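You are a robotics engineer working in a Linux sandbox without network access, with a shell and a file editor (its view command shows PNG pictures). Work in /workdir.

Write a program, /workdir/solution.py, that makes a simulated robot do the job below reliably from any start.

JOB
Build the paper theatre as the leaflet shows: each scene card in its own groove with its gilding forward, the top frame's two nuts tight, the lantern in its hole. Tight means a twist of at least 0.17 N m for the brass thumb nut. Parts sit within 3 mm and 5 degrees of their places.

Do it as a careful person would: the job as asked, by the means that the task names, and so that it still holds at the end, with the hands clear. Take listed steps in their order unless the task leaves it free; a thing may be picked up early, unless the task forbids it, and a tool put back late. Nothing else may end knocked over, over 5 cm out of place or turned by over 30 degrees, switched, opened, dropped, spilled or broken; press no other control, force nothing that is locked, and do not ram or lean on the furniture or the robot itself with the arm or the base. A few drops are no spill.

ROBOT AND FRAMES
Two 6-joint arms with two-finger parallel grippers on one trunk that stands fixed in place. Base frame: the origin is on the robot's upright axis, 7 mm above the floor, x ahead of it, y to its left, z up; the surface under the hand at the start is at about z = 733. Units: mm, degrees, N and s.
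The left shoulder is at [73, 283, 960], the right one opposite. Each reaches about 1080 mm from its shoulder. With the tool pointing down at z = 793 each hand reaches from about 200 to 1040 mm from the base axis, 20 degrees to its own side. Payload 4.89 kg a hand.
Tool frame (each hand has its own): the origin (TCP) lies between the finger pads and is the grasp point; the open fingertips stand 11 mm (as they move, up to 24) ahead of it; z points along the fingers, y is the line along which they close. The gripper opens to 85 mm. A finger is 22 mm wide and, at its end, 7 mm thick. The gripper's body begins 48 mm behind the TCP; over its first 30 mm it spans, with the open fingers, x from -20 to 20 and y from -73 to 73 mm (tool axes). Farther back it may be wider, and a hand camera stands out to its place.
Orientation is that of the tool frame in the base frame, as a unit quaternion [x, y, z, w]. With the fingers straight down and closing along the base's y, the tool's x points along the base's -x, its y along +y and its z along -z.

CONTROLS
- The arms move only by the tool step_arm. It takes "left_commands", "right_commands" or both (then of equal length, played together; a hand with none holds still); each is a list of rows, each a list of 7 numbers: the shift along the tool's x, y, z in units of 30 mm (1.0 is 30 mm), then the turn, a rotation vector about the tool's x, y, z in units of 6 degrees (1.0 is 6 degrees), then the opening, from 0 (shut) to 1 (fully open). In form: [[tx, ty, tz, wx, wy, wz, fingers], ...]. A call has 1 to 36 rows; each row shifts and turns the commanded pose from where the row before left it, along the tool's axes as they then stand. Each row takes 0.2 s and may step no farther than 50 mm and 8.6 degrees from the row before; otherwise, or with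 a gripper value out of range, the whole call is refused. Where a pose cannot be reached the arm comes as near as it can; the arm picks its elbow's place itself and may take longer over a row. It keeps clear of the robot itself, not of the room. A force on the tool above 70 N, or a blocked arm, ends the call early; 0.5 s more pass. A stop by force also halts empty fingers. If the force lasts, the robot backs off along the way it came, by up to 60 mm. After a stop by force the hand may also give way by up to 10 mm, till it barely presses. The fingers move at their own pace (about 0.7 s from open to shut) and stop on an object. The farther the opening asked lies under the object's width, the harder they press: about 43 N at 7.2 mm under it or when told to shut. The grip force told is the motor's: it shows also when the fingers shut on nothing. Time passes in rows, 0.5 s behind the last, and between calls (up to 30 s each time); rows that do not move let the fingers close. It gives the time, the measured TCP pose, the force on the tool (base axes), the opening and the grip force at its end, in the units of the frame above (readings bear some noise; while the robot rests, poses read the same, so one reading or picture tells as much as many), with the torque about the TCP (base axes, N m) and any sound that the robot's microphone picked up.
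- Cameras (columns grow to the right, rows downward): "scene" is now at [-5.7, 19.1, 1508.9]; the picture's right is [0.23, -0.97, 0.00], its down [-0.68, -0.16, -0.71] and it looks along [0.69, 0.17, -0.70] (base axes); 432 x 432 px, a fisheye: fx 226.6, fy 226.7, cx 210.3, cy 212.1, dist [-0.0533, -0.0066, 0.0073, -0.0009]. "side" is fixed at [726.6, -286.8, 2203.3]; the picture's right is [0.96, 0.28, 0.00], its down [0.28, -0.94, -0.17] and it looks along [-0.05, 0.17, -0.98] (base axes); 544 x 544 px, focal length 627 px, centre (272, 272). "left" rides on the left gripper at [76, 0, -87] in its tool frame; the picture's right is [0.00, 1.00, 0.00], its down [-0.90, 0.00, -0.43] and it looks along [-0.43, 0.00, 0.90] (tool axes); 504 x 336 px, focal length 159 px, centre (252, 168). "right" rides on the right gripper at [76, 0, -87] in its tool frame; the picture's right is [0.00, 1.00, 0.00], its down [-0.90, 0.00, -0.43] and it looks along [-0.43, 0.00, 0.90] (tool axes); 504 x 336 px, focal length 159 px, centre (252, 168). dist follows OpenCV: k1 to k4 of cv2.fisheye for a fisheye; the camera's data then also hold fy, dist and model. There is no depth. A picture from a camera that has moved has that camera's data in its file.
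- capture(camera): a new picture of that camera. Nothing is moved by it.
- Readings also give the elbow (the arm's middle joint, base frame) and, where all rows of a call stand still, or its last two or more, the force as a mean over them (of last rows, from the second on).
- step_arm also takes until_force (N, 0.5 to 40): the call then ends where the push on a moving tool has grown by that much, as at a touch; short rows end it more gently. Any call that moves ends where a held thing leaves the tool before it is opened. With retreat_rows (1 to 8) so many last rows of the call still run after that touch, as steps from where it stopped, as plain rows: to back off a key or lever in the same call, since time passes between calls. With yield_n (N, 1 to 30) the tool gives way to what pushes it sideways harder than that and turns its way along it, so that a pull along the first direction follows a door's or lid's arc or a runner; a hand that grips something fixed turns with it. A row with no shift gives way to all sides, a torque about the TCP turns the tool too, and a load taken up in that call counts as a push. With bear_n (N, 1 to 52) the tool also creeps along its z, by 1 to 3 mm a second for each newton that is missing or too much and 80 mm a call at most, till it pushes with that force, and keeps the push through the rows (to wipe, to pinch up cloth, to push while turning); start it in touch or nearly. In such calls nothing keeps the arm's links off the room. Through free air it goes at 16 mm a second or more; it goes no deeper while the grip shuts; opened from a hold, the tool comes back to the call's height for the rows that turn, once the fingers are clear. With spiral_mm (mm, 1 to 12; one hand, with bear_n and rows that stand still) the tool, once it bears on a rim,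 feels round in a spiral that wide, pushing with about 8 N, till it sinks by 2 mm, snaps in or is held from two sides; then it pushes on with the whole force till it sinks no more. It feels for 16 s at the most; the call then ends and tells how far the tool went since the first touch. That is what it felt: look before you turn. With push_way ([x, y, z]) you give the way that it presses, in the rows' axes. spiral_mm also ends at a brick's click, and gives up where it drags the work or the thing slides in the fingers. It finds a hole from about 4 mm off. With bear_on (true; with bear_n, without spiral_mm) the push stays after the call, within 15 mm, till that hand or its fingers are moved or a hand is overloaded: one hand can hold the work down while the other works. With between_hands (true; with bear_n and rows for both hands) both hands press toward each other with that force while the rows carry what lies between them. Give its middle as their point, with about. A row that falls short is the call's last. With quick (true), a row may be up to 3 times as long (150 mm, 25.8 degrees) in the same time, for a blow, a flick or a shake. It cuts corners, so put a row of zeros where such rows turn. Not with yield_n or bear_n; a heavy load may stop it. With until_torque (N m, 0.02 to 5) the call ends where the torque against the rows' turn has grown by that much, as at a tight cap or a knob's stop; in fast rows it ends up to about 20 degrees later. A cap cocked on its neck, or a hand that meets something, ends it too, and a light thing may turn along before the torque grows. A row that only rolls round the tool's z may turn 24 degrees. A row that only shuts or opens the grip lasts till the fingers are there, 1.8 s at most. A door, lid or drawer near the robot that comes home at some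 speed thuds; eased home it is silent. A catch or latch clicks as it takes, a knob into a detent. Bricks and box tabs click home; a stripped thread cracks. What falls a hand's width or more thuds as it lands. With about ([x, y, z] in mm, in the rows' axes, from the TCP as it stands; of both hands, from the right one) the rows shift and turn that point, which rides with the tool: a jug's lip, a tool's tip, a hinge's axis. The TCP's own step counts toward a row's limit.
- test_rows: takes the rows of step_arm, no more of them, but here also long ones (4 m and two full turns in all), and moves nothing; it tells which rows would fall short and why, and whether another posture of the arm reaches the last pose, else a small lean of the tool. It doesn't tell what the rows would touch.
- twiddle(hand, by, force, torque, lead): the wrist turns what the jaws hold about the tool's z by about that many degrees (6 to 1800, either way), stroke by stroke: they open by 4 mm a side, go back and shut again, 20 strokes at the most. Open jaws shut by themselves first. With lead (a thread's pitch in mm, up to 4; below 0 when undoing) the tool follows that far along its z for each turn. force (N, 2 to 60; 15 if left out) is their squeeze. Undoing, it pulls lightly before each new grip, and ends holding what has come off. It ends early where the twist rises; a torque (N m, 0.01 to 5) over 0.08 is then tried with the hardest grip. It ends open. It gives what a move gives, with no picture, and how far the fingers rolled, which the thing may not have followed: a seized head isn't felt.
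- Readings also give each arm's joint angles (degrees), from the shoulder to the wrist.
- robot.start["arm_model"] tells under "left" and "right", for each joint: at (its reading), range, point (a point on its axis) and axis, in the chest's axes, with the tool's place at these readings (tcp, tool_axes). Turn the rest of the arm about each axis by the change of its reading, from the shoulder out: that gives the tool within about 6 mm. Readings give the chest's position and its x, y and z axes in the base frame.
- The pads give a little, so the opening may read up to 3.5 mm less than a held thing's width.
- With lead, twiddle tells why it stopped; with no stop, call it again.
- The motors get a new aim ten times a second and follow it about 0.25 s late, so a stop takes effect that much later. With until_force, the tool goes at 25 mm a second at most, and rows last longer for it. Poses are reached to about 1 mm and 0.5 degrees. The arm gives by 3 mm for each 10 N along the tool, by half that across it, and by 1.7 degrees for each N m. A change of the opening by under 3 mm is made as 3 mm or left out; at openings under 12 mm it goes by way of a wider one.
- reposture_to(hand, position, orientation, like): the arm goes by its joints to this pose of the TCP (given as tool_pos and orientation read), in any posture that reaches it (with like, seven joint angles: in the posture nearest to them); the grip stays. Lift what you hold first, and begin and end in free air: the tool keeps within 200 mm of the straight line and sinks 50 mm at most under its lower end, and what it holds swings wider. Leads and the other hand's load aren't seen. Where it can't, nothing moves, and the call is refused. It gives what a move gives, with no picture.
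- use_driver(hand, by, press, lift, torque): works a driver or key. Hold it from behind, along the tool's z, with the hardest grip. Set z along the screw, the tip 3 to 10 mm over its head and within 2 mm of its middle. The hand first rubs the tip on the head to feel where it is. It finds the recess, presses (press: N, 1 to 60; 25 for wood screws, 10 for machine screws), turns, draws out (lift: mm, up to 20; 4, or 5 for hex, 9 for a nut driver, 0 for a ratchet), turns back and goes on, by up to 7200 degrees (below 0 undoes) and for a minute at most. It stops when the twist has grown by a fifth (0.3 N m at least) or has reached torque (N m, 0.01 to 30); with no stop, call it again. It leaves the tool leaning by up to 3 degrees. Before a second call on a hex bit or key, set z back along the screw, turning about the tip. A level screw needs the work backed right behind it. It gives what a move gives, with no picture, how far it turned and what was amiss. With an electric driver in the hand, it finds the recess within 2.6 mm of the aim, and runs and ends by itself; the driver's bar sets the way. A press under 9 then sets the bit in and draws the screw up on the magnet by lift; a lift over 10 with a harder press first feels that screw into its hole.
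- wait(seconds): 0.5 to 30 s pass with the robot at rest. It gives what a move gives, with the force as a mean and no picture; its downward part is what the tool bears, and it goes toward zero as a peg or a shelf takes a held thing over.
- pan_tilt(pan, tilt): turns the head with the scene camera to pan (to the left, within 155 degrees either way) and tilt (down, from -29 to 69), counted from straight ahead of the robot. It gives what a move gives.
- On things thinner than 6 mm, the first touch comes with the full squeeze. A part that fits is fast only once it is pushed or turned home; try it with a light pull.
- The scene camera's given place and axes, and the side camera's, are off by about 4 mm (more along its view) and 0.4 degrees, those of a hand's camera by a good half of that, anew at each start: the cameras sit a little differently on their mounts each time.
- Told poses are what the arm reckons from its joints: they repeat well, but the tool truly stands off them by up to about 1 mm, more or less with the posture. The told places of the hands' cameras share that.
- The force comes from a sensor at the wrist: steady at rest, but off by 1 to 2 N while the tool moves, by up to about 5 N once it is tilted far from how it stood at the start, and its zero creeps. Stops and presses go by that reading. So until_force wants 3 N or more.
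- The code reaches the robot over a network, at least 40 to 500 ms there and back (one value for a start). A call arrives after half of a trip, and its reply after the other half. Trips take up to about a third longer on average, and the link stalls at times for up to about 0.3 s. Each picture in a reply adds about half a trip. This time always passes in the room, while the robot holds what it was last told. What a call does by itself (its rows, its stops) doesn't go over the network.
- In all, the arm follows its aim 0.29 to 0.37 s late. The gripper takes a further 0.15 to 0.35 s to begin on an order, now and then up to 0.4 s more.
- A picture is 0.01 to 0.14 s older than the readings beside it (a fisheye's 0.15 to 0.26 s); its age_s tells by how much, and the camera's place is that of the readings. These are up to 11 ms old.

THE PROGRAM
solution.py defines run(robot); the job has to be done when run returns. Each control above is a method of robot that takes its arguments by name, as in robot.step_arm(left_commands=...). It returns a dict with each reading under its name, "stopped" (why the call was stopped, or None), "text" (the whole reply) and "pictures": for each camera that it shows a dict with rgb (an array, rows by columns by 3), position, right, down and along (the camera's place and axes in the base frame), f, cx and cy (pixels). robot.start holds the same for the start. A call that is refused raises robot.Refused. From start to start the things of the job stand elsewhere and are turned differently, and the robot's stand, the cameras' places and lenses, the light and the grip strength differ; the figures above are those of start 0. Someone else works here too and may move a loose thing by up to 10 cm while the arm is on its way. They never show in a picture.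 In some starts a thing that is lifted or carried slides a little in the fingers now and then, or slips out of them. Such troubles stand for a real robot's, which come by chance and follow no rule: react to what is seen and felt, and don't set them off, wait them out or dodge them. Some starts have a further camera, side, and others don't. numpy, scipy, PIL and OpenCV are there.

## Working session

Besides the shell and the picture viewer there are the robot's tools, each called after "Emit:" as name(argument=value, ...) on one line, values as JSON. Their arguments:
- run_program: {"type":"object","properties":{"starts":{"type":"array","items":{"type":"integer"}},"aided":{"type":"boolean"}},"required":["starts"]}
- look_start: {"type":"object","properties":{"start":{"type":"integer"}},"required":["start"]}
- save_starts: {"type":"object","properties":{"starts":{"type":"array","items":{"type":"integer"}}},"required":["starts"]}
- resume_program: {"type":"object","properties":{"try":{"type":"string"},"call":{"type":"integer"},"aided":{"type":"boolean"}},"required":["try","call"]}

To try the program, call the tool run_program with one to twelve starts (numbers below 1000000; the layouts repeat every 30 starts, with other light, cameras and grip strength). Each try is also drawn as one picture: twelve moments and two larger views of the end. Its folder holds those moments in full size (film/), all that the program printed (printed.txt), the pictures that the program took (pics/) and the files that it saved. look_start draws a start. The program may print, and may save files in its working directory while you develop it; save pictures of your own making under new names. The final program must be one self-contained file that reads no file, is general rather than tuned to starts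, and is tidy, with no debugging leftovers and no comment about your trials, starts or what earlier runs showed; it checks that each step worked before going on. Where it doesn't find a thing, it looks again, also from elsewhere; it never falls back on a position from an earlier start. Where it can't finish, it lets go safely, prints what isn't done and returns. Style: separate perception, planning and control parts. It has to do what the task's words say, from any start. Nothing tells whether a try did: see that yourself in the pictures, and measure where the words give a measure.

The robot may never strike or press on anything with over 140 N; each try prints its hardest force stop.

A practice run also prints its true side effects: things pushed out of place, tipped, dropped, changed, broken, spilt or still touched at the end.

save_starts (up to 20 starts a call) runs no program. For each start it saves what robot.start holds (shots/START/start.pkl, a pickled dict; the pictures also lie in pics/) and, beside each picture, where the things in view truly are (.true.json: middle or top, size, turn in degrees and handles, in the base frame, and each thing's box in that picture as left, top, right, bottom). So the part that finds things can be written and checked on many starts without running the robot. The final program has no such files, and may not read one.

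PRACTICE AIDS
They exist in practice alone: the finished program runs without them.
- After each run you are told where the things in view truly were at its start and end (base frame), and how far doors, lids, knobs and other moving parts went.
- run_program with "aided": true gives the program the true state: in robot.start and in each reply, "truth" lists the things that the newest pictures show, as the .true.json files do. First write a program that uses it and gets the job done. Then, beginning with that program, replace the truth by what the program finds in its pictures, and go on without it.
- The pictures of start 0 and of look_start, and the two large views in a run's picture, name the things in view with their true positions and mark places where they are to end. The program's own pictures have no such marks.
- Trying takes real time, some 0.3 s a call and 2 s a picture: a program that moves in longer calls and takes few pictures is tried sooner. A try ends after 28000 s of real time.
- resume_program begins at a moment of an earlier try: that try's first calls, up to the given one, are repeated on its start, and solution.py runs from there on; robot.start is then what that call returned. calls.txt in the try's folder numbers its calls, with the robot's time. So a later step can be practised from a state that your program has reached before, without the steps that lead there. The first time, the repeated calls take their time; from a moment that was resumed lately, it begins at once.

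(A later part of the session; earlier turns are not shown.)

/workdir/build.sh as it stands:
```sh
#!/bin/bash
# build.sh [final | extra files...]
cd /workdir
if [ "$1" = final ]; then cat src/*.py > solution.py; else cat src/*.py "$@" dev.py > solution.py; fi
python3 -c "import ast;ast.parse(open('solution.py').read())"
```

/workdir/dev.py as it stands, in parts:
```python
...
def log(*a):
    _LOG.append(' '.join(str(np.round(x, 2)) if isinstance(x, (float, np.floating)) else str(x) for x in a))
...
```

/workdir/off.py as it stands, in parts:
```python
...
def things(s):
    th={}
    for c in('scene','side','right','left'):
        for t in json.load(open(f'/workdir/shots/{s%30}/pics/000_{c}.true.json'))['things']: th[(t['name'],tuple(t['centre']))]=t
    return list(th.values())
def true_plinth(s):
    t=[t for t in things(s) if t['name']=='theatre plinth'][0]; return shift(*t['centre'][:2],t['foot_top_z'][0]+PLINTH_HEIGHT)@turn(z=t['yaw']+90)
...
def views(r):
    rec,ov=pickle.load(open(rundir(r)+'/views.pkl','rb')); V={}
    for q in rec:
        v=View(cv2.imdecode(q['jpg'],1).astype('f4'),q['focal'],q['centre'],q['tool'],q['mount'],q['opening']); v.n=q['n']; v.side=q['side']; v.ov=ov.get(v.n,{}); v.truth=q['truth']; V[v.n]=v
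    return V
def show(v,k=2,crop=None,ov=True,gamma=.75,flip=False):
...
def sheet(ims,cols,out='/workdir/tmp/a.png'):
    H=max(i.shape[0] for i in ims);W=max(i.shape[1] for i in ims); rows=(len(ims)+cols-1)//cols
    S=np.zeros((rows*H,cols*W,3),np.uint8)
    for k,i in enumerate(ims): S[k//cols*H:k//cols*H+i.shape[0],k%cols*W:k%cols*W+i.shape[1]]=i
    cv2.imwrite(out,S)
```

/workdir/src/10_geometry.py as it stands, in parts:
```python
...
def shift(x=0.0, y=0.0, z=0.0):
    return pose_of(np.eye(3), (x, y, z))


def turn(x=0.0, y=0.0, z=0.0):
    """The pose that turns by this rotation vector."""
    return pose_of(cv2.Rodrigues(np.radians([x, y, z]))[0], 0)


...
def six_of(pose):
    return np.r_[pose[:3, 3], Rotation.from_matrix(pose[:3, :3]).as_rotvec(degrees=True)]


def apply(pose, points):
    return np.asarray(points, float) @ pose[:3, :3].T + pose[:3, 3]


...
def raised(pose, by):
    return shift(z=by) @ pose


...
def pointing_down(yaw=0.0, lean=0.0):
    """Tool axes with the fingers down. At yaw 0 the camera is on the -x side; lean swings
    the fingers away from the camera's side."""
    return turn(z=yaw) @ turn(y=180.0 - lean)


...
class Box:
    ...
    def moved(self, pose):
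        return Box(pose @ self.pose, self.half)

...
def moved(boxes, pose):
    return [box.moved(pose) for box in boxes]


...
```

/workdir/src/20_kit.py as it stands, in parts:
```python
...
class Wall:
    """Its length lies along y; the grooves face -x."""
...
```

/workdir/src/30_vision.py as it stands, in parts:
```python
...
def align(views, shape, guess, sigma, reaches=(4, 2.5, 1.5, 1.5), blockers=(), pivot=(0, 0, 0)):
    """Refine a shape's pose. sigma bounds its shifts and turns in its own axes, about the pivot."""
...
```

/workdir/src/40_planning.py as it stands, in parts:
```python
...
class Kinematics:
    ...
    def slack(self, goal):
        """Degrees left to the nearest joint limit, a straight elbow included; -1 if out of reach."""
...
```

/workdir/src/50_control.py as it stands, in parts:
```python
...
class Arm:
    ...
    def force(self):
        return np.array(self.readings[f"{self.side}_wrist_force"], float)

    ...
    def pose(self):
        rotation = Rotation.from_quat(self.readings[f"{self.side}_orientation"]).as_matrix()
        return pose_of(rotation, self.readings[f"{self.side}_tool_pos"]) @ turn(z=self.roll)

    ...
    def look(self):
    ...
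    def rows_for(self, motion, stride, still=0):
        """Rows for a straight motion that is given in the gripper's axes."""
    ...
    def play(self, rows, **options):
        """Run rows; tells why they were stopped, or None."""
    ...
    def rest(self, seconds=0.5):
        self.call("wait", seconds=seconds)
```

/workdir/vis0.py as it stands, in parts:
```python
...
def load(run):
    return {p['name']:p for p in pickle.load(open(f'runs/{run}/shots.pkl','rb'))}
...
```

```bash
cd /workdir && cut -c1-200 runs/008_start0/log.txt
```

```text
#1 t=1.7 right step_arm n=5  p=[ 680.  -149.8  960. ] w=85.2 F=[ 0.  -0.2  0. ] M=[0.02 0.   0.  ]  
zero [0, 0, 0, 0, 0, 0] err [0.   0.1  0.   0.   0.   0.11] moved [ 0.   -0.1   0.    0.    0.    0.11]
zero [0, 0, 0, 0, 0, 0] err [0.   0.1  0.   0.   0.   0.11] moved [-0.  0.  0.  0.  0.  0.]
zero [0, 0, 0, 0, 0, 0] err [0.   0.1  0.   0.   0.   0.11] moved [-0.  0.  0.  0.  0.  0.]
p.2 [0.2, 0, 0, 0, 0, 0] err [-0.2   0.1   0.    0.    0.    0.11] moved [-0.  0.  0.  0.  0.  0.]
p.2 [0.2, 0, 0, 0, 0, 0] err [-0.4   0.1   0.    0.    0.    0.11] moved [-0.  0.  0.  0.  0.  0.]
p.2 [0.2, 0, 0, 0, 0, 0] err [-0.6   0.1   0.    0.    0.    0.11] moved [-0.  0.  0.  0.  0.  0.]
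p.2 [0.2, 0, 0, 0, 0, 0] err [-0.  -0.2  0.3  0.   0.   0. ] moved [ 0.8  -0.3   0.3   0.    0.   -0.11]
p.2 [0.2, 0, 0, 0, 0, 0] err [-0.2 -0.2  0.3  0.   0.   0. ] moved [0. 0. 0. 0. 0. 0.]
p.2 [0.2, 0, 0, 0, 0, 0] err [-0.4 -0.2  0.3  0.   0.   0. ] moved [0. 0. 0. 0. 0. 0.]
p.2 [-0.2, 0, 0, 0, 0, 0] err [-0.2 -0.2  0.3  0.   0.   0. ] moved [0. 0. 0. 0. 0. 0.]
p.2 [-0.2, 0, 0, 0, 0, 0] err [-0.  -0.2  0.3  0.   0.   0. ] moved [0. 0. 0. 0. 0. 0.]
p.2 [-0.2, 0, 0, 0, 0, 0] err [ 0.2 -0.2  0.3  0.   0.   0. ] moved [0. 0. 0. 0. 0. 0.]
p.2 [-0.2, 0, 0, 0, 0, 0] err [-0.2  0.1  0.1  0.   0.   0. ] moved [-0.6  0.3 -0.2  0.   0.   0. ]
p.2 [-0.2, 0, 0, 0, 0, 0] err [0.  0.1 0.1 0.  0.  0. ] moved [0. 0. 0. 0. 0. 0.]
p.2 [-0.2, 0, 0, 0, 0, 0] err [0.2 0.1 0.1 0.  0.  0. ] moved [0. 0. 0. 0. 0. 0.]
p.5 [0, 0.5, 0, 0, 0, 0] err [ 0.2 -0.4  0.1  0.   0.   0. ] moved [0. 0. 0. 0. 0. 0.]
p.5 [0, 0.5, 0, 0, 0, 0] err [0.4 0.1 0.  0.  0.  0. ] moved [ 0.2  1.  -0.1  0.   0.   0. ]
p.5 [0, 0.5, 0, 0, 0, 0] err [ 0.3 -0.5  0.   0.   0.   0. ] moved [-0.1 -0.1  0.   0.   0.   0. ]
p.5 [0, 0.5, 0, 0, 0, 0] err [0.7 0.3 0.1 0.  0.  0. ] moved [0.4 1.3 0.1 0.  0.  0. ]
p.5 [0, -0.5, 0, 0, 0, 0] err [0.7 0.7 0.1 0.  0.  0. ] moved [ 0.  -0.1  0.   0.   0.   0. ]
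p.5 [0, -0.5, 0, 0, 0, 0] err [ 0.2 -0.1  0.1  0.   0.   0. ] moved [-0.5 -1.3  0.   0.   0.   0. ]
p.5 [0, -0.5, 0, 0, 0, 0] err [0.2 0.5 0.1 0.  0.  0. ] moved [0.  0.1 0.  0.  0.  0. ]
p.5 [0, -0.5, 0, 0, 0, 0] err [0.  0.1 0.1 0.  0.  0. ] moved [-0.2 -0.9  0.   0.   0.   0. ]
uf.3 [0.3, 0, 0, 0, 0, 0] err [-0.3  0.1  0.1  0.   0.   0. ] moved [0. 0. 0. 0. 0. 0.]
uf.3 [0.3, 0, 0, 0, 0, 0] err [-0.6  0.1  0.1  0.   0.   0. ] moved [0. 0. 0. 0. 0. 0.]
uf.3 [0.3, 0, 0, 0, 0, 0] err [ 0.1 -0.2  0.1  0.   0.   0. ] moved [ 1.  -0.3  0.   0.   0.   0. ]
uf.3 [0.3, 0, 0, 0, 0, 0] err [-0.1 -0.1  0.1  0.   0.   0. ] moved [0.1 0.1 0.  0.  0.  0. ]
uf.3 [0.3, 0, 0, 0, 0, 0] err [-0.5 -0.1  0.1  0.   0.   0. ] moved [-0.1  0.   0.   0.   0.   0. ]
uf.3 [-0.3, 0, 0, 0, 0, 0] err [-0.2 -0.1  0.1  0.   0.   0. ] moved [0. 0. 0. 0. 0. 0.]
uf.3 [-0.3, 0, 0, 0, 0, 0] err [ 0.2 -0.2  0.1  0.   0.   0. ] moved [ 0.1 -0.1  0.   0.   0.   0. ]
uf.3 [-0.3, 0, 0, 0, 0, 0] err [ 0.4 -0.2  0.1  0.   0.   0. ] moved [-0.1  0.   0.   0.   0.   0. ]
uf.3 [-0.3, 0, 0, 0, 0, 0] err [-0.3  0.   0.   0.   0.   0. ] moved [-1.   0.2 -0.1  0.   0.   0. ]
uf.3 [-0.3, 0, 0, 0, 0, 0] err [0. 0. 0. 0. 0. 0.] moved [0. 0. 0. 0. 0. 0.]
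uf1 [0, 1, 0, 0, 0, 0] err [0.2 0.1 0.  0.  0.  0. ] moved [0.2 1.1 0.  0.  0.  0. ]
uf1 [0, 1, 0, 0, 0, 0] err [0.5 0.1 0.4 0.  0.  0. ] moved [0.3 1.  0.4 0.  0.  0. ]
uf1 [0, 1, 0, 0, 0, 0] err [-0.4  0.5  0.1  0.   0.   0. ] moved [-0.9  1.4 -0.3  0.   0.   0. ]
uf1 [0, -1, 0, 0, 0, 0] err [-0.5  0.2  0.   0.   0.   0. ] moved [-0.1 -1.3 -0.1  0.   0.   0. ]
uf1 [0, -1, 0, 0, 0, 0] err [0.2 0.1 0.  0.  0.  0. ] moved [ 0.7 -1.1  0.   0.   0.   0. ]
uf1 [0, -1, 0, 0, 0, 0] err [-0.1 -0.1  0.   0.   0.   0. ] moved [-0.3 -1.2  0.   0.   0.   0. ]
pz5 [0, 0, 5, 0, 0, 0] err [-0.1  0.3  0.   0.   0.   0. ] moved [0.  0.4 5.  0.  0.  0. ]
pz5 [0, 0, -5, 0, 0, 0] err [-0.1  0.   0.   0.   0.   0. ] moved [ 0.  -0.3 -5.   0.   0.   0. ]
pz5 [0, 0, 5, 0, 0, 0] err [0.  0.  0.3 0.  0.  0. ] moved [0.1 0.  5.3 0.  0.  0. ]
pz5 [0, 0, -5, 0, 0, 0] err [0.  0.2 0.2 0.  0.  0. ] moved [ 0.   0.2 -5.1  0.   0.   0. ]
pz5 [0, 0, 5, 0, 0, 0] err [-0.1  0.1  0.2  0.   0.   0. ] moved [-0.1 -0.1  5.   0.   0.   0. ]
pz5 [0, 0, -5, 0, 0, 0] err [-0.1  0.1  0.1  0.   0.   0. ] moved [ 0.   0.  -5.1  0.   0.   0. ]
ufz5 [0, 0, 5, 0, 0, 0] err [-0.3  0.   0.1  0.   0.   0. ] moved [-0.2 -0.1  5.   0.   0.   0. ]
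ufz5 [0, 0, -5, 0, 0, 0] err [-0.2  0.   0.   0.   0.   0. ] moved [ 0.1  0.  -5.1  0.   0.   0. ]
ufz5 [0, 0, 5, 0, 0, 0] err [-0.3  0.  -0.2  0.   0.   0. ] moved [-0.1  0.   4.8  0.   0.   0. ]
ufz5 [0, 0, -5, 0, 0, 0] err [-0.2  0.  -0.2  0.   0.   0. ] moved [ 0.1  0.  -5.   0.   0.   0. ]
ufz5 [0, 0, 5, 0, 0, 0] err [-0.2 -0.2 -0.4  0.   0.   0. ] moved [ 0.  -0.2  4.8  0.   0.   0. ]
ufz5 [0, 0, -5, 0, 0, 0] err [-0.2  0.1  0.3  0.   0.   0. ] moved [ 0.   0.3 -4.3  0.   0.   0. ]
slowz5 [0, 0, 5, 0, 0, 0] err [-0.6  0.  -0.5  0.   0.   0. ] moved [-0.4 -0.1  4.2  0.   0.   0. ]
slowz5 [0, 0, -5, 0, 0, 0] err [-0.4 -0.1  0.4  0.   0.   0. ] moved [ 0.2 -0.1 -4.1  0.   0.   0. ]
slowz5 [0, 0, 5, 0, 0, 0] err [-0.6  0.   0.1  0.   0.   0. ] moved [-0.2  0.1  4.7  0.   0.   0. ]
slowz5 [0, 0, -5, 0, 0, 0] err [-0.6 -0.1  0.4  0.   0.   0. ] moved [ 0.  -0.1 -4.7  0.   0.   0. ]
slowz5 [0, 0, 5, 0, 0, 0] err [-0.6 -0.1 -0.6  0.   0.   0. ] moved [0. 0. 4. 0. 0. 0.]
slowz5 [0, 0, -5, 0, 0, 0] err [-0.6  0.   0.3  0.   0.   0. ] moved [ 0.   0.1 -4.1  0.   0.   0. ]
ufz50 [0, 0, 50, 0, 0, 0] err [-0.4 -0.2 -0.7  0.   0.   0. ] moved [ 0.2 -0.2 49.   0.   0.   0. ]
ufz50 [0, 0, -50, 0, 0, 0] err [-0.1 -0.2  0.4  0.   0.   0. ] moved [  0.3   0.  -48.9   0.    0.    0. ]
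ufz50 [0, 0, 50, 0, 0, 0] err [-0.2 -0.2 -0.7  0.   0.   0. ] moved [-0.1  0.  48.9  0.   0.   0. ]
ufz50 [0, 0, -50, 0, 0, 0] err [ 0.2 -0.3 -0.2  0.   0.   0. ] moved [  0.4  -0.1 -49.5   0.    0.    0. ]
pz50 [0, 0, 50, 0, 0, 0] err [-0.1  0.1 -0.2  0.   0.   0. ] moved [-0.3  0.4 50.   0.   0.   0. ]
pz50 [0, 0, -50, 0, 0, 0] err [ 0.2  0.2 -0.4  0.   0.   0. ] moved [  0.3   0.1 -50.2   0.    0.    0. ]
pz50 [0, 0, 50, 0, 0, 0] err [ 0.   0.1 -0.4  0.   0.   0. ] moved [-0.2 -0.1 50.   0.   0.   0. ]
pz50 [0, 0, -50, 0, 0, 0] err [ 0.2 -0.2 -0.1  0.   0.   0. ] moved [  0.2  -0.3 -49.7   0.    0.    0. ]
rot [0, 0, 0, 0, 0, 0.3] err [ 0.2 -0.2  0.   0.   0.  -0.3] moved [0.  0.  0.1 0.  0.  0. ]
rot [0, 0, 0, 0, 0, -0.3] err [ 0.2 -0.2  0.   0.   0.   0. ] moved [0. 0. 0. 0. 0. 0.]
rot [0, 0, 0, 0, 0, 0.3] err [ 0.2 -0.2  0.   0.   0.  -0.3] moved [0. 0. 0. 0. 0. 0.]
rot [0, 0, 0, 0, 0, -0.3] err [ 0.2 -0.2  0.  -0.   0.   0. ] moved [0. 0. 0. 0. 0. 0.]
ufrot [0, 0, 0, 0.3, 0, 0] err [ 0.2 -0.2  0.  -0.3  0.  -0. ] moved [0. 0. 0. 0. 0. 0.]
ufrot [0, 0, 0, -0.3, 0, 0] err [ 0.2 -0.2  0.  -0.   0.   0. ] moved [0. 0. 0. 0. 0. 0.]
ufrot [0, 0, 0, 0.3, 0, 0] err [ 0.2 -0.2  0.  -0.3  0.  -0. ] moved [0. 0. 0. 0. 0. 0.]
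ufrot [0, 0, 0, -0.3, 0, 0] err [ 0.2 -0.2  0.   0.   0.   0. ] moved [0. 0. 0. 0. 0. 0.]
nostill [1, 0, 0, 0, 0, 0] err [ 0.  -0.1  0.   0.   0.   0. ] moved [0.8 0.1 0.  0.  0.  0. ]
nostill [-1, 0, 0, 0, 0, 0] err [0.1 0.  0.  0.  0.  0. ] moved [-0.9  0.1  0.   0.   0.   0. ]
nostill [1, 0, 0, 0, 0, 0] err [ 0.  -0.3 -0.1  0.   0.   0. ] moved [ 0.9 -0.3 -0.1  0.   0.   0. ]
nostill [-1, 0, 0, 0, 0, 0] err [ 0.2  0.  -0.2  0.   0.   0. ] moved [-0.8  0.3 -0.1  0.   0.   0. ]
cpu 0.15
```

```bash
cd /workdir && python3 -c "
from off import *
V=views('007')
P=shift(676.3,-89.3,751)@turn(z=4.6)
for n,sg in ((57,1),(62,1),(65,1),(68,1),(98,-1),(103,-1),(106,-1),(109,-1)):
    v=V[n]
    seat=shift(16,sg*69.2,88)@turn(z=90*sg)
    g=P@seat
    if n not in(68,109): g=raised(g,v.tool[2,3]-4.6-g[2,3])
    f=align([v],Wall,g,(1,2,5,1,1,1))
    fp=align([v],Plinth,P,(2,2,2,.1,.1,.5),(3,2,1.5,1.5),moved(Wall.boxes,f.pose))
    print(n,v.tool[:3,3],six_of(inv(seat)@inv(fp.pose)@f.pose),f.support,fp.pose[:3,3])
sheet([show(V[n],3,(130,40,370,220),ov=False) for n in (62,65,68,103,106,109)],3)
"
```

```text
57 [659.2 -20.7 856.3] [-0.03  0.57 12.72  0.55  0.28 -0.44] 0.9393939393939394 [676.23 -89.18 751.13]
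62 [659.2 -20.6 855.8] [ 0.05  0.8  12.24  0.23 -0.12 -0.54] 0.803030303030303 [676.4  -89.17 751.29]
65 [659.7 -21.2 849.7] [-0.63  0.84  6.46 -0.52 -0.36 -0.27] 0.9545454545454546 [676.91 -88.95 751.12]
68 [659.4 -21.2 909.5] [ 0.02 -0.59  0.76 -0.01  0.12 -0.01] 0.9929577464788732 [676.55 -89.09 750.99]
98 [ 671.3 -158.1  855.1] [-0.51  0.26 11.46 -0.73  0.35 -0.27] 0.890625 [676.81 -89.11 751.16]
103 [ 671.5 -158.9  854.5] [-0.31  0.18 11.29 -0.86 -0.25  0.1 ] 0.9375 [676.73 -89.44 751.3 ]
106 [ 670.8 -158.7  850. ] [-0.36 -0.02  6.73 -0.04 -0.18 -0.07] 0.921875 [676.61 -89.34 751.09]
109 [ 670.8 -158.7  910. ] [ 0.08 -0.03 -0.7   0.37  0.02 -0.12] 1.0 [676.65 -89.07 750.86]
```

View /workdir/tmp/a.png

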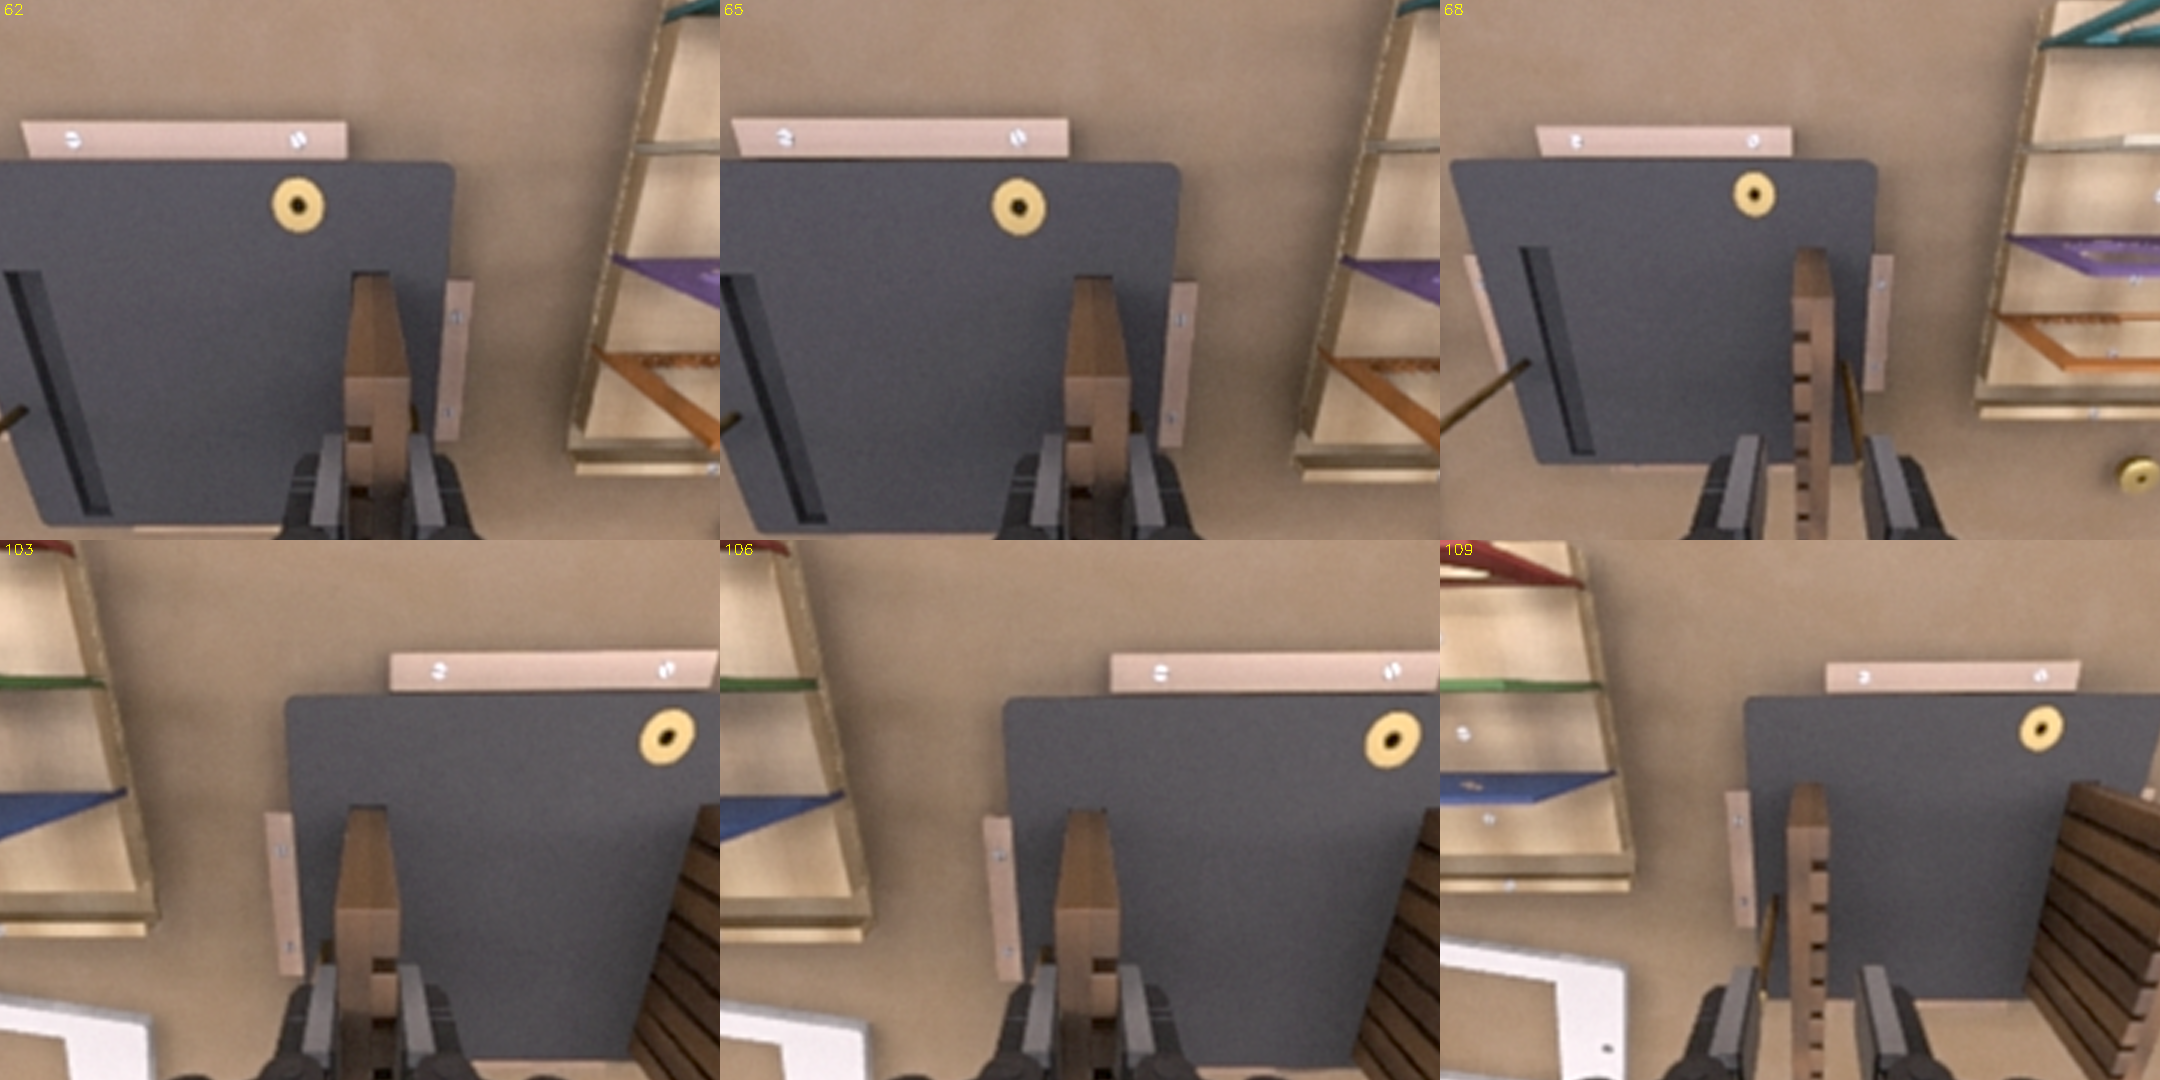

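```bash
cd /workdir && head -70 runs/007_start0/calls.txt | tail -12 | cut -c1-150; cat > exp/e3.py <<'EOF'

class Kinematics:
    def __init__(s, *a): pass
def run(robot):
    log(list(robot.start))
    rd = dict(robot.start); rd.update(robot.wait(seconds=0.5)); a = Arm(robot, rd, 'left'); a.asked_opening = 0
    for i in range(15):
        a.play(a.rows_for(shift(z=1.0), 1.0, still=2))
        if a.force[2] > 15: break
    a.rest(2)
    a.look()
    for i in range(10):
        a.play(a.rows_for(shift(z=-1.5), 1.5, still=2))
EOF
./build.sh exp/e3.py
```

```text
59 82.3 s step_arm
60 83.5 s step_arm
61 84.6 s step_arm
62 84.8 s capture
63 87.5 s step_arm
64 88.7 s wait
65 88.9 s capture
66 91.1 s step_arm
67 93.1 s step_arm
68 93.2 s capture
69 95.9 s step_arm
70 97.3 s step_arm
```

Emit:
resume_program(try="007_start0", call=62)

```text
start 0: the program ran to its end; ended at 123 s after 28 calls; force stops 0; side effects: pt wall0 is still touched; picture: runs/009_start0/film.png
truly, at the start (base frame, mm): grooved wall middle [695.0, 148.0, 786.0], turned -175.0 degrees; grooved wall middle [693.0, -324.0, 786.0], turned -175.0 degrees; sky scene card middle [644.0, -328.0, 781.0], turned -85.0 degrees; hill scene card middle [607.0, 140.0, 781.0], turned -85.0 degrees; town scene card middle [527.0, 134.0, 781.0], turned -85.0 degrees; forest scene card middle [605.0, -331.0, 781.0], turned -85.0 degrees; fence scene card middle [646.0, 144.0, 781.0], turned -85.0 degrees; curtain scene card middle [566.0, -334.0, 781.0], turned -85.0 degrees; arch scene card middle [566.0, 137.0, 781.0], turned -85.0 degrees; top frame middle [816.0, -374.0, 738.0], turned -96.0 degrees; toy street lantern middle [645.0, -448.0, 772.0], turned -85.0 degrees;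 brass thumb nut middle [752.0, 199.0, 740.0], turned 108.0 degrees; brass thumb nut middle [654.0, 334.0, 740.0], turned 66.0 degrees; theatre plinth middle [676.0, -90.0, 797.0], turned -85.0 degrees; leaflet middle [1010.0, -59.0, 866.0], turned -82.0 degrees
truly, at the end (base frame, mm): grooved wall middle [687.0, -19.0, 803.0], turned -85.0 degrees; grooved wall middle [693.0, -324.0, 786.0], turned -175.0 degrees; sky scene card middle [644.0, -328.0, 781.0], turned -85.0 degrees; hill scene card middle [607.0, 140.0, 781.0], turned -85.0 degrees; town scene card middle [527.0, 134.0, 781.0], turned -85.0 degrees; forest scene card middle [605.0, -331.0, 781.0], turned -85.0 degrees; fence scene card middle [646.0, 144.0, 781.0], turned -85.0 degrees; curtain scene card middle [566.0, -334.0, 781.0], turned -85.0 degrees; arch scene card middle [566.0, 137.0, 781.0], turned -85.0 degrees; top frame middle [816.0, -374.0, 738.0], turned -96.0 degrees; toy street lantern middle [645.0, -448.0, 772.0], turned -85.0 degrees; brass thumb nut middle [752.0, 199.0, 740.0], turned 108.0 degrees; brass thumb nut middle [654.0, 334.0, 740.0], turned 66.0 degrees; theatre plinth middle [676.0, -89.0, 797.0], turned -86.0 degrees; leaflet middle [1010.0, -59.0, 866.0], turned -82.0 degrees
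```

```bash
cd /workdir && cut -c1-300 runs/009*/log.txt
```

```text
['stopped', 'text', 'time_s', 'left_tool_pos', 'left_orientation', 'left_wrist_force', 'left_moment', 'left_grip_width', 'left_gripper_force', 'left_joint angles', 'left_elbow', 'right_tool_pos', 'right_orientation', 'right_wrist_force', 'right_moment', 'right_grip_width', 'right_gripper_force', 'ri
#1 t=87.4 left step_arm n=3  p=[659.  -20.4 854.5] w=14.0 F=[ 0.   0.2 -0.7] M=[-0.04  0.02  0.01]  
#2 t=88.8 left step_arm n=3  p=[659.  -20.4 854.2] w=14.0 F=[-0.2  0.1 -0.5] M=[-0.02  0.    0.01]  
#3 t=90.1 left step_arm n=3  p=[659.2 -20.5 852.8] w=14.0 F=[-0.4  0.4 -0.3] M=[-0.06 -0.03  0.01]  
#4 t=91.5 left step_arm n=3  p=[659.  -20.9 851.9] w=14.0 F=[ 0.2 -0.6  0.3] M=[-0.08  0.03  0.03]  
#5 t=92.8 left step_arm n=3  p=[659.3 -20.7 850.3] w=14.0 F=[ 0.1 -1.  -0.3] M=[-0.17  0.02  0.03]  
#6 t=94.2 left step_arm n=3  p=[659.8 -20.9 850.4] w=14.0 F=[-1.3 -0.4  0.4] M=[-0.09  0.06 -0.01]  
#7 t=95.6 left step_arm n=3  p=[659.2 -21.  849.9] w=14.0 F=[-1.6  0.3  1.9] M=[-0.08 -0.03  0.01]  
#8 t=96.9 left step_arm n=3  p=[659.5 -20.9 847.3] w=14.0 F=[-0.3 -0.2 -0.9] M=[-0.02  0.03  0.01]  
#9 t=98.3 left step_arm n=3  p=[659.4 -21.  847.1] w=14.0 F=[-0.3  0.1 -0.7] M=[-0.04  0.02  0.01]  
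#10 t=99.7 left step_arm n=3  p=[659.3 -21.1 846. ] w=14.0 F=[ 0.1  0.1 -0.8] M=[-0.04  0.05  0.01]  
#11 t=101.0 left step_arm n=3  p=[659.2 -21.1 844.5] w=14.0 F=[ 0.1  0.4 -0.3] M=[-0.08  0.04  0.02]  
#12 t=102.4 left step_arm n=3  p=[659.6 -20.8 844.2] w=14.0 F=[-1.6  0.1  2.8] M=[-0.09  0.16  0.  ]  
#13 t=103.8 left step_arm n=3  p=[659.5 -20.8 844.3] w=14.0 F=[-1.   0.1  3.2] M=[-0.09  0.16  0.03]  
#14 t=105.1 left step_arm n=3  p=[659.5 -20.8 844.2] w=14.0 F=[-0.8  0.5  5. ] M=[-0.11  0.24  0.02]  
#15 t=106.5 left step_arm n=3  p=[659.6 -20.8 844.2] w=14.0 F=[-0.8  0.6  6.9] M=[-0.08  0.27  0.01]  
#16 t=109.1 left wait n=0 {'seconds': 2} p=[659.7 -20.8 844.2] w=14.0 F=[-0.8  0.6  6.9] M=[-0.09  0.28  0.02]  
#18 t=110.7 left step_arm n=3  p=[659.7 -20.8 844.2] w=14.0 F=[-0.8  0.3  5. ] M=[-0.09  0.22  0.03]  
#19 t=112.1 left step_arm n=3  p=[659.6 -20.8 844.2] w=14.0 F=[-0.7  0.1  3.2] M=[-0.1   0.19  0.02]  
#20 t=113.5 left step_arm n=3  p=[659.7 -20.9 845.2] w=14.0 F=[-0.8  0.2 -1. ] M=[-0.08  0.1   0.01]  
#21 t=114.8 left step_arm n=3  p=[659.4 -21.  846.6] w=14.0 F=[-0.4  0.2 -0.6] M=[-0.08  0.    0.  ]  
#22 t=116.2 left step_arm n=3  p=[659.6 -21.  848. ] w=14.0 F=[ 0.   0.  -0.7] M=[-0.04  0.03  0.  ]  
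#23 t=117.5 left step_arm n=3  p=[659.5 -21.  849.7] w=14.0 F=[-0.1  0.  -0.9] M=[ 0.    0.01 -0.01]  
#24 t=118.9 left step_arm n=3  p=[659.5 -21.  850.8] w=14.0 F=[ 0.  -0.1 -1.1] M=[0.01 0.02 0.  ]  
#25 t=120.3 left step_arm n=3  p=[659.5 -20.8 852.8] w=14.0 F=[ 0.  -0.1 -1. ] M=[0.01 0.04 0.  ]  
#26 t=121.6 left step_arm n=3  p=[659.5 -21.  854.6] w=14.0 F=[ 0.   0.1 -0.7] M=[-0.02  0.02  0.  ]  
#27 t=123.0 left step_arm n=3  p=[659.6 -20.9 855.5] w=14.0 F=[ 0.1  0.2 -1.1] M=[-0.03  0.03  0.  ]  
cpu 0.06
```

```bash
cd /workdir && ls runs/005_start0/v_* | xargs -n1 basename | tr '\n' ' '; python3 -c "
import pickle
S=pickle.load(open('runs/005_start0/shots.pkl','rb'))
for p in S: print(p['name'],[round(x) for x in p['position']],[round(x,2) for x in p['along']],p.get('w'))
"
```

```text
v_frame.png v_lant.png v_lant2.png v_leaf_00.png v_leaf_01.png v_leaf_02.png v_leaf_03.png v_leaf_10.png v_leaf_11.png v_leaf_12.png v_leaf_13.png v_lfront.png v_lr0.png v_lr1.png v_lr2.png v_lr3.png v_lr4.png v_lr5.png v_lr6.png v_nut.png v_nut2.png v_pl_front.png v_pl_low.png v_pl_low2.png v_pl_top.png v_rfront.png v_rr0.png v_rr1.png v_rr2.png v_rr3.png v_rr4.png v_rr5.png leaf_00 [850, 40, 935] [np.float64(0.98), np.float64(0.13), np.float64(-0.12)] 85.2
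leaf_01 [861, -39, 935] [np.float64(0.98), np.float64(0.13), np.float64(-0.11)] 85.2
leaf_02 [873, -118, 936] [np.float64(0.98), np.float64(0.13), np.float64(-0.11)] 85.2
leaf_03 [886, -217, 936] [np.float64(0.98), np.float64(0.13), np.float64(-0.11)] 85.2
leaf_10 [850, -233, 860] [np.float64(0.98), np.float64(0.13), np.float64(-0.11)] 85.2
leaf_11 [835, -133, 860] [np.float64(0.98), np.float64(0.13), np.float64(-0.11)] 85.2
leaf_12 [822, -34, 860] [np.float64(0.98), np.float64(0.13), np.float64(-0.11)] 85.2
leaf_13 [809, 55, 860] [np.float64(0.98), np.float64(0.13), np.float64(-0.11)] 85.2
pl_top [676, -90, 990] [np.float64(0.43), np.float64(0.04), np.float64(-0.9)] 85.2
pl_low [630, -94, 880] [np.float64(0.43), np.float64(0.04), np.float64(-0.9)] 85.2
pl_low2 [580, -98, 879] [np.float64(0.43), np.float64(0.04), np.float64(-0.9)] 85.2
pl_front [468, -108, 830] [np.float64(0.82), np.float64(0.07), np.float64(-0.57)] 85.2
rr0 [490, -342, 939] [np.float64(0.43), np.float64(0.04), np.float64(-0.9)] 85.2
rr1 [531, -338, 939] [np.float64(0.43), np.float64(0.04), np.float64(-0.9)] 85.2
rr2 [571, -335, 940] [np.float64(0.43), np.float64(0.04), np.float64(-0.9)] 85.2
rr3 [611, -331, 940] [np.float64(0.43), np.float64(0.04), np.float64(-0.9)] 85.2
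rr4 [661, -327, 940] [np.float64(0.43), np.float64(0.04), np.float64(-0.9)] 85.2
rr5 [711, -322, 940] [np.float64(0.43), np.float64(0.04), np.float64(-0.9)] 85.2
frame [785, -377, 940] [np.float64(0.43), np.float64(0.04), np.float64(-0.9)] 85.2
lant [591, -454, 940] [np.float64(0.43), np.float64(0.04), np.float64(-0.9)] 85.2
lant2 [485, -464, 847] [np.float64(0.76), np.float64(0.07), np.float64(-0.65)] 85.2
rfront [418, -347, 838] [np.float64(0.82), np.float64(0.07), np.float64(-0.57)] 85.2
lr0 [451, 127, 940] [np.float64(0.43), np.float64(0.04), np.float64(-0.9)] 85.2
lr1 [491, 131, 941] [np.float64(0.43), np.float64(0.04), np.float64(-0.9)] 85.2
lr2 [531, 134, 940] [np.float64(0.43), np.float64(0.04), np.float64(-0.9)] 85.2
lr3 [571, 138, 941] [np.float64(0.43), np.float64(0.04), np.float64(-0.9)] 85.2
lr4 [620, 142, 941] [np.float64(0.43), np.float64(0.04), np.float64(-0.9)] 85.2
lr5 [670, 146, 941] [np.float64(0.43), np.float64(0.04), np.float64(-0.9)] 85.2
lr6 [711, 150, 940] [np.float64(0.43), np.float64(0.04), np.float64(-0.9)] 85.2
nut [579, 328, 851] [np.float64(0.43), np.float64(0.04), np.float64(-0.9)] 85.2
nut2 [540, 325, 793] [np.float64(0.91), np.float64(0.08), np.float64(-0.42)] 85.2
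lfront [378, 121, 842] [np.float64(0.82), np.float64(0.07), np.float64(-0.57)] 85.2
```

```bash
cd /workdir && python3 -c "
from off import *
def c(n,x0,y0,x1,y1,k):
    im=cv2.imread(f'runs/005_start0/v_{n}.png')[y0:y1,x0:x1]; return cv2.resize(im,None,fx=k,fy=k,interpolation=cv2.INTER_CUBIC)
sheet([c('lant',202,100,302,200,5),c('lant2',202,100,302,200,5),c('nut',202,130,302,230,5),c('nut2',202,120,302,220,5),c('rfront',152,90,352,290,2.5),c('lfront',152,90,352,290,2.5)],3)
"
```

```text
(no output)
```

View /workdir/tmp/a.png

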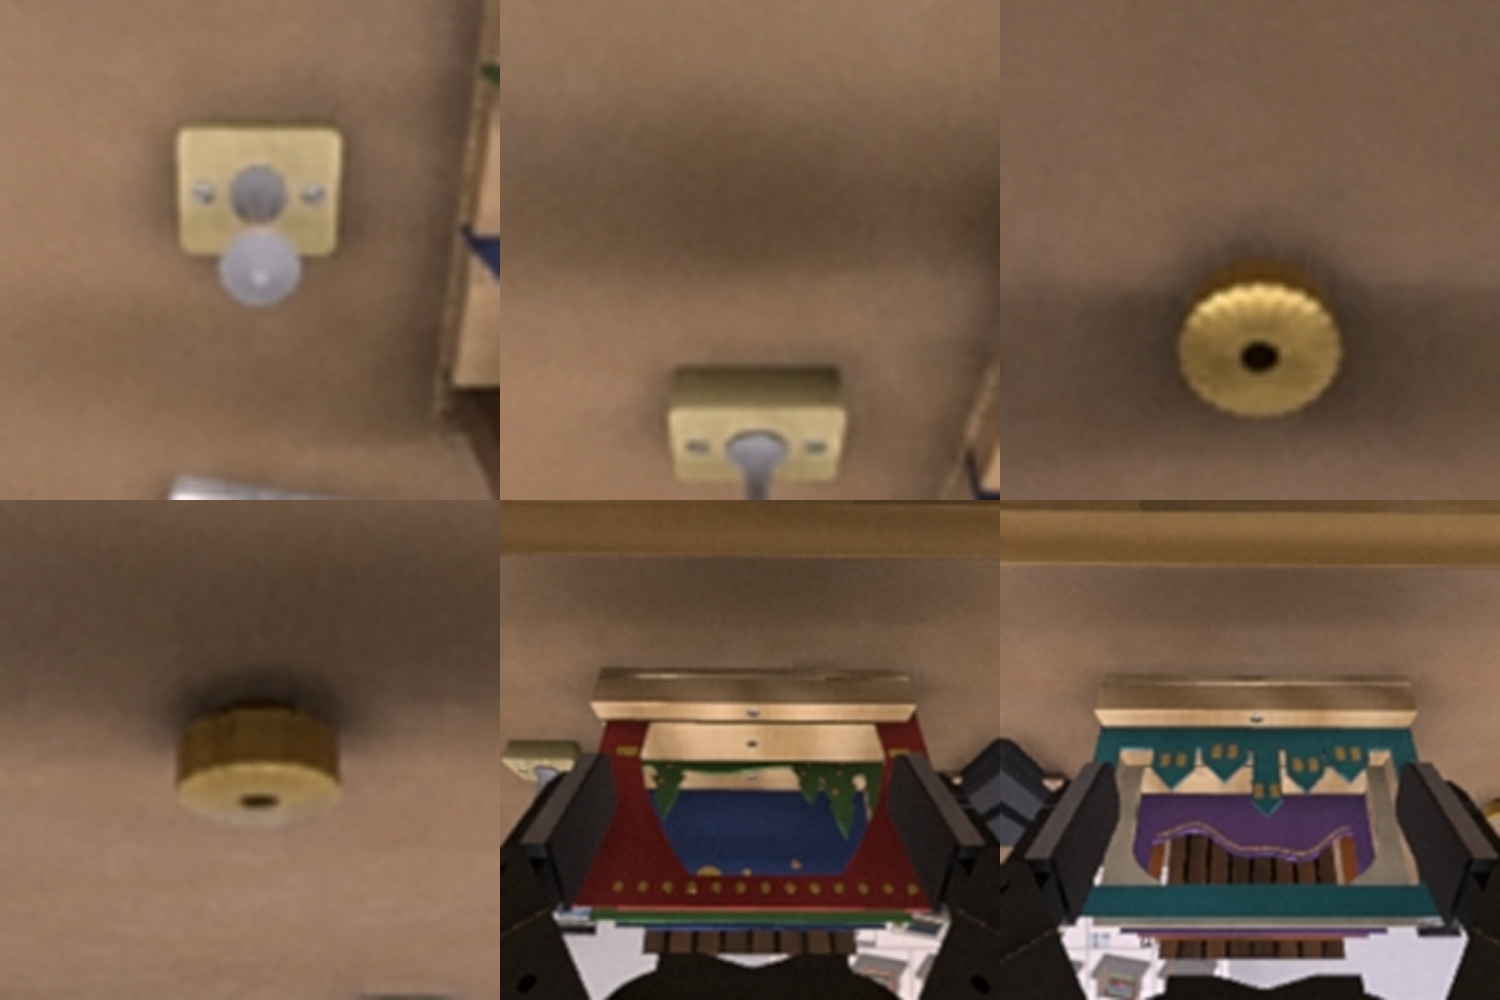

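```bash
cd /workdir && cat > tmp/reach.py <<'EOF'
from off import *
for s in range(30):
    d=pickle.load(open(f'shots/{s}/start.pkl','rb')); K={h:Kinematics(d,h) for h in('left','right')}; P=true_plinth(s)
    def sl(h,x,y,z,yaw,lean=0): return min(K[h].slack(P@shift(x,y,zz)@pointing_down(yaw,lean)) for zz in z)
    th=things(s); loc=lambda n:[apply(inv(P),t['centre']) for t in th if t['name']==n]
    o=[f'{s:2d} P={P[0,3]:.0f},{P[1,3]:4.0f}']
    o.append('wallL L%3.0f R%3.0f'%tuple(min(sl(h,38,263,(85,215),-90),sl(h,-12,69,(90,215),0)) for h in K))
    o.append('wallR L%3.0f R%3.0f'%tuple(min(sl(h,-2,-263,(85,215),90),sl(h,-12,-69,(90,215),0)) for h in K))
    o.append('hill L%3.0f R%3.0f'%tuple(min(sl(h,-50,235+g*15,(85,215),-90*g),sl(h,48,15*g,(90,215),-90*g)) for h,g in zip(K,(1,-1))))
    o.append('sky L%3.0f R%3.0f'%tuple(min(sl(h,-50,-235+g*15,(85,215),-90*g),sl(h,64,15*g,(90,215),-90*g)) for h,g in zip(K,(1,-1))))
    f=loc('top frame')[0]
    o.append('frame R%3.0f %3.0f put %3.0f %3.0f'%(sl('right',f[0],f[1],(5,),0),sl('right',f[0],f[1],(150,),0),sl('right',-42,0,(100,160),90),sl('right',74,0,(100,160),90)))
    o.append('studs L%3.0f %3.0f R%3.0f %3.0f'%tuple(sl(h,16,y,(120,160),0) for h in K for y in(88,-88)))
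    for n in loc('brass thumb nut'): o.append('nut L%3.0f R%3.0f'%tuple(sl(h,n[0],n[1],(5,160),0) for h in K))
    print(' | '.join(o))
EOF
PYTHONPATH=. python3 tmp/reach.py
```

```text
Traceback (most recent call last):
  File "/workdir/tmp/reach.py", line 1, in <module>
    from off import *
  File "/workdir/off.py", line 3, in <module>
    exec(''.join(open(f).read() for f in sorted(glob.glob('/workdir/src/*.py'))))
    ~~~~^^^^^^^^^^^^^^^^^^^^^^^^^^^^^^^^^^^^^^^^^^^^^^^^^^^^^^^^^^^^^^^^^^^^^^^^^
  File "<string>", line 4, in <module>
ModuleNotFoundError: No module named 'cv2'
```

```bash
cd /workdir && echo $PYTHONPATH; cp tmp/reach.py reach.py; python3 reach.py
```

```text
 0 P=676, -90 | wallL L 66 R 24 | wallR L -1 R 67 | hill L 43 R 59 | sky L -1 R 58 | frame R 61  68 put  71  65 | studs L 68  29 R 68  76 | nut L 65 R -1 | nut L 57 R -1
 1 P=707,  92 | wallL L 72 R -1 | wallR L  4 R 57 | hill L 57 R -1 | sky L 43 R 22 | frame R 54  52 put  59  22 | studs L 77  60 R 19  58 | nut L 49 R -1 | nut L 35 R -1
 2 P=718, -97 | wallL L 56 R -1 | wallR L -1 R 73 | hill L 26 R 50 | sky L -1 R 54 | frame R 54  53 put  76  55 | studs L 58  -1 R 60  74 | nut L 65 R 62 | nut L 42 R 57
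 3 P=657, -37 | wallL L 72 R -1 | wallR L -1 R 59 | hill L 56 R 45 | sky L 24 R 52 | frame R 67  78 put  74  63 | studs L 75  50 R 63  75 | nut L 58 R -1 | nut L 36 R 12
 4 P=644, -33 | wallL L 65 R  2 | wallR L -1 R 63 | hill L 51 R 52 | sky L 17 R 55 | frame R 66  76 put  72  64 | studs L 78  52 R 66  76 | nut L 48 R -1 | nut L 54 R 28
 5 P=709,  27 | wallL L 71 R -1 | wallR L -1 R 66 | hill L 51 R -1 | sky L 31 R 38 | frame R 55  52 put  67  39 | studs L 71  49 R 36  67 | nut L 51 R -1 | nut L 63 R -1
 6 P=590, -63 | wallL L 57 R 40 | wallR L -1 R 53 | hill L 46 R 67 | sky L 22 R 45 | frame R 71  77 put  61  76 | studs L 74  56 R 78  65 | nut L 52 R -1 | nut L 49 R 52
 7 P=589,-186 | wallL L 63 R 50 | wallR L -1 R 44 | hill L 39 R 63 | sky L -1 R 37 | frame R 70  76 put  51  69 | studs L 65  24 R 69  54 | nut L 71 R 23 | nut L 70 R 37
 8 P=653,-117 | wallL L 65 R 35 | wallR L -1 R 59 | hill L 42 R 64 | sky L -1 R 51 | frame R 68  79 put  65  71 | studs L 67  29 R 74  70 | nut L 36 R 66 | nut L 43 R 51
 9 P=615,-204 | wallL L 55 R 52 | wallR L -1 R 48 | hill L 24 R 66 | sky L -1 R 40 | frame R 71  77 put  53  72 | studs L 57  -1 R 71  58 | nut L 61 R 53 | nut L 68 R 45
10 P=696,  38 | wallL L 74 R -1 | wallR L -1 R 68 | hill L 58 R -1 | sky L 36 R 41 | frame R 56  57 put  69  41 | studs L 75  55 R 40  69 | nut L 61 R -1 | nut L 59 R -1
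11 P=748,-178 | wallL L 23 R -1 | wallR L -1 R 71 | hill L -1 R 46 | sky L -1 R 54 | frame R 63  68 put  77  55 | studs L 24  -1 R 59  76 | nut L 60 R -1 | nut L -1 R -1
12 P=637,-175 | wallL L 56 R 44 | wallR L -1 R 51 | hill L 27 R 69 | sky L -1 R 43 | frame R 66  72 put  59  77 | studs L 58   7 R 78  62 | nut L 43 R 60 | nut L 55 R 14
13 P=600, -57 | wallL L 63 R 29 | wallR L -1 R 50 | hill L 50 R 59 | sky L 31 R 43 | frame R 66  74 put  63  75 | studs L 76  57 R 75  65 | nut L 65 R -1 | nut L 55 R 54
14 P=734,-227 | wallL L 10 R 25 | wallR L -1 R 68 | hill L -1 R 59 | sky L -1 R 59 | frame R 43  35 put  71  64 | studs L 13  -1 R 68  78 | nut L -1 R -1 | nut L 54 R 51
15 P=735, -91 | wallL L 51 R -1 | wallR L -1 R 70 | hill L 15 R 35 | sky L -1 R 51 | frame R 61  68 put  74  51 | studs L 51  -1 R 53  74 | nut L 68 R 69 | nut L 50 R 27
16 P=729, -12 | wallL L 63 R -1 | wallR L -1 R 66 | hill L 40 R  8 | sky L -1 R 39 | frame R 57  55 put  69  39 | studs L 64  34 R 40  66 | nut L 69 R -1 | nut L -1 R -1
17 P=715,  68 | wallL L 71 R -1 | wallR L -1 R 58 | hill L 57 R -1 | sky L 30 R 25 | frame R 43  34 put  61  25 | studs L 75  53 R 27  58 | nut L 58 R -1 | nut L 66 R -1
18 P=665,  -5 | wallL L 69 R -1 | wallR L -1 R 66 | hill L 55 R 38 | sky L 26 R 55 | frame R 65  72 put  76  56 | studs L 77  52 R 56  77 | nut L 35 R 27 | nut L 40 R -1
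19 P=700,  49 | wallL L 75 R -1 | wallR L -1 R 65 | hill L 58 R -1 | sky L 37 R 37 | frame R 58  59 put  66  37 | studs L 75  55 R 35  66 | nut L 64 R -1 | nut L 48 R -1
20 P=689, -69 | wallL L 66 R -1 | wallR L -1 R 71 | hill L 43 R 52 | sky L -1 R 57 | frame R 43  34 put  75  58 | studs L 68  29 R 63  77 | nut L 67 R 59 | nut L 50 R 19
21 P=756,-126 | wallL L 36 R -1 | wallR L -1 R 72 | hill L -1 R 35 | sky L -1 R 48 | frame R 59  61 put  74  49 | studs L 37  -1 R 51  72 | nut L 62 R -1 | nut L -1 R -1
22 P=651,-118 | wallL L 64 R 27 | wallR L -1 R 53 | hill L 41 R 59 | sky L -1 R 45 | frame R 70  77 put  65  72 | studs L 66  33 R 73  67 | nut L 68 R 57 | nut L 28 R -1
23 P=599,-136 | wallL L 70 R 46 | wallR L -1 R 45 | hill L 49 R 68 | sky L -1 R 38 | frame R 65  71 put  56  74 | studs L 71  40 R 75  58 | nut L 62 R 46 | nut L 32 R 38
24 P=718, -31 | wallL L 65 R -1 | wallR L -1 R 71 | hill L 42 R 33 | sky L -1 R 46 | frame R 57  60 put  72  47 | studs L 66  33 R 50  71 | nut L 68 R 61 | nut L 61 R -1
25 P=682,-104 | wallL L 60 R  7 | wallR L -1 R 63 | hill L 34 R 53 | sky L -1 R 55 | frame R 62  64 put  72  64 | studs L 62  21 R 66  76 | nut L 65 R -1 | nut L 66 R 68
26 P=725,  66 | wallL L 73 R -1 | wallR L -1 R 55 | hill L 54 R -1 | sky L 26 R 18 | frame R 22  -1 put  59  18 | studs L 75  50 R 21  56 | nut L 62 R -1 | nut L 43 R -1
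27 P=609, -42 | wallL L 63 R 23 | wallR L -1 R 52 | hill L 49 R 57 | sky L 35 R 45 | frame R 70  76 put  66  72 | studs L 75  59 R 73  67 | nut L 57 R 48 | nut L 47 R -1
28 P=765, -24 | wallL L 56 R -1 | wallR L -1 R 58 | hill L 27 R 19 | sky L -1 R 26 | frame R 49  41 put  64  27 | studs L 57   4 R 35  57 | nut L 51 R -1 | nut L 69 R -1
29 P=756,-125 | wallL L 40 R -1 | wallR L -1 R 71 | hill L -1 R 45 | sky L -1 R 47 | frame R 27  12 put  73  48 | studs L 42  -1 R 54  70 | nut L 65 R -1 | nut L 62 R 67
```

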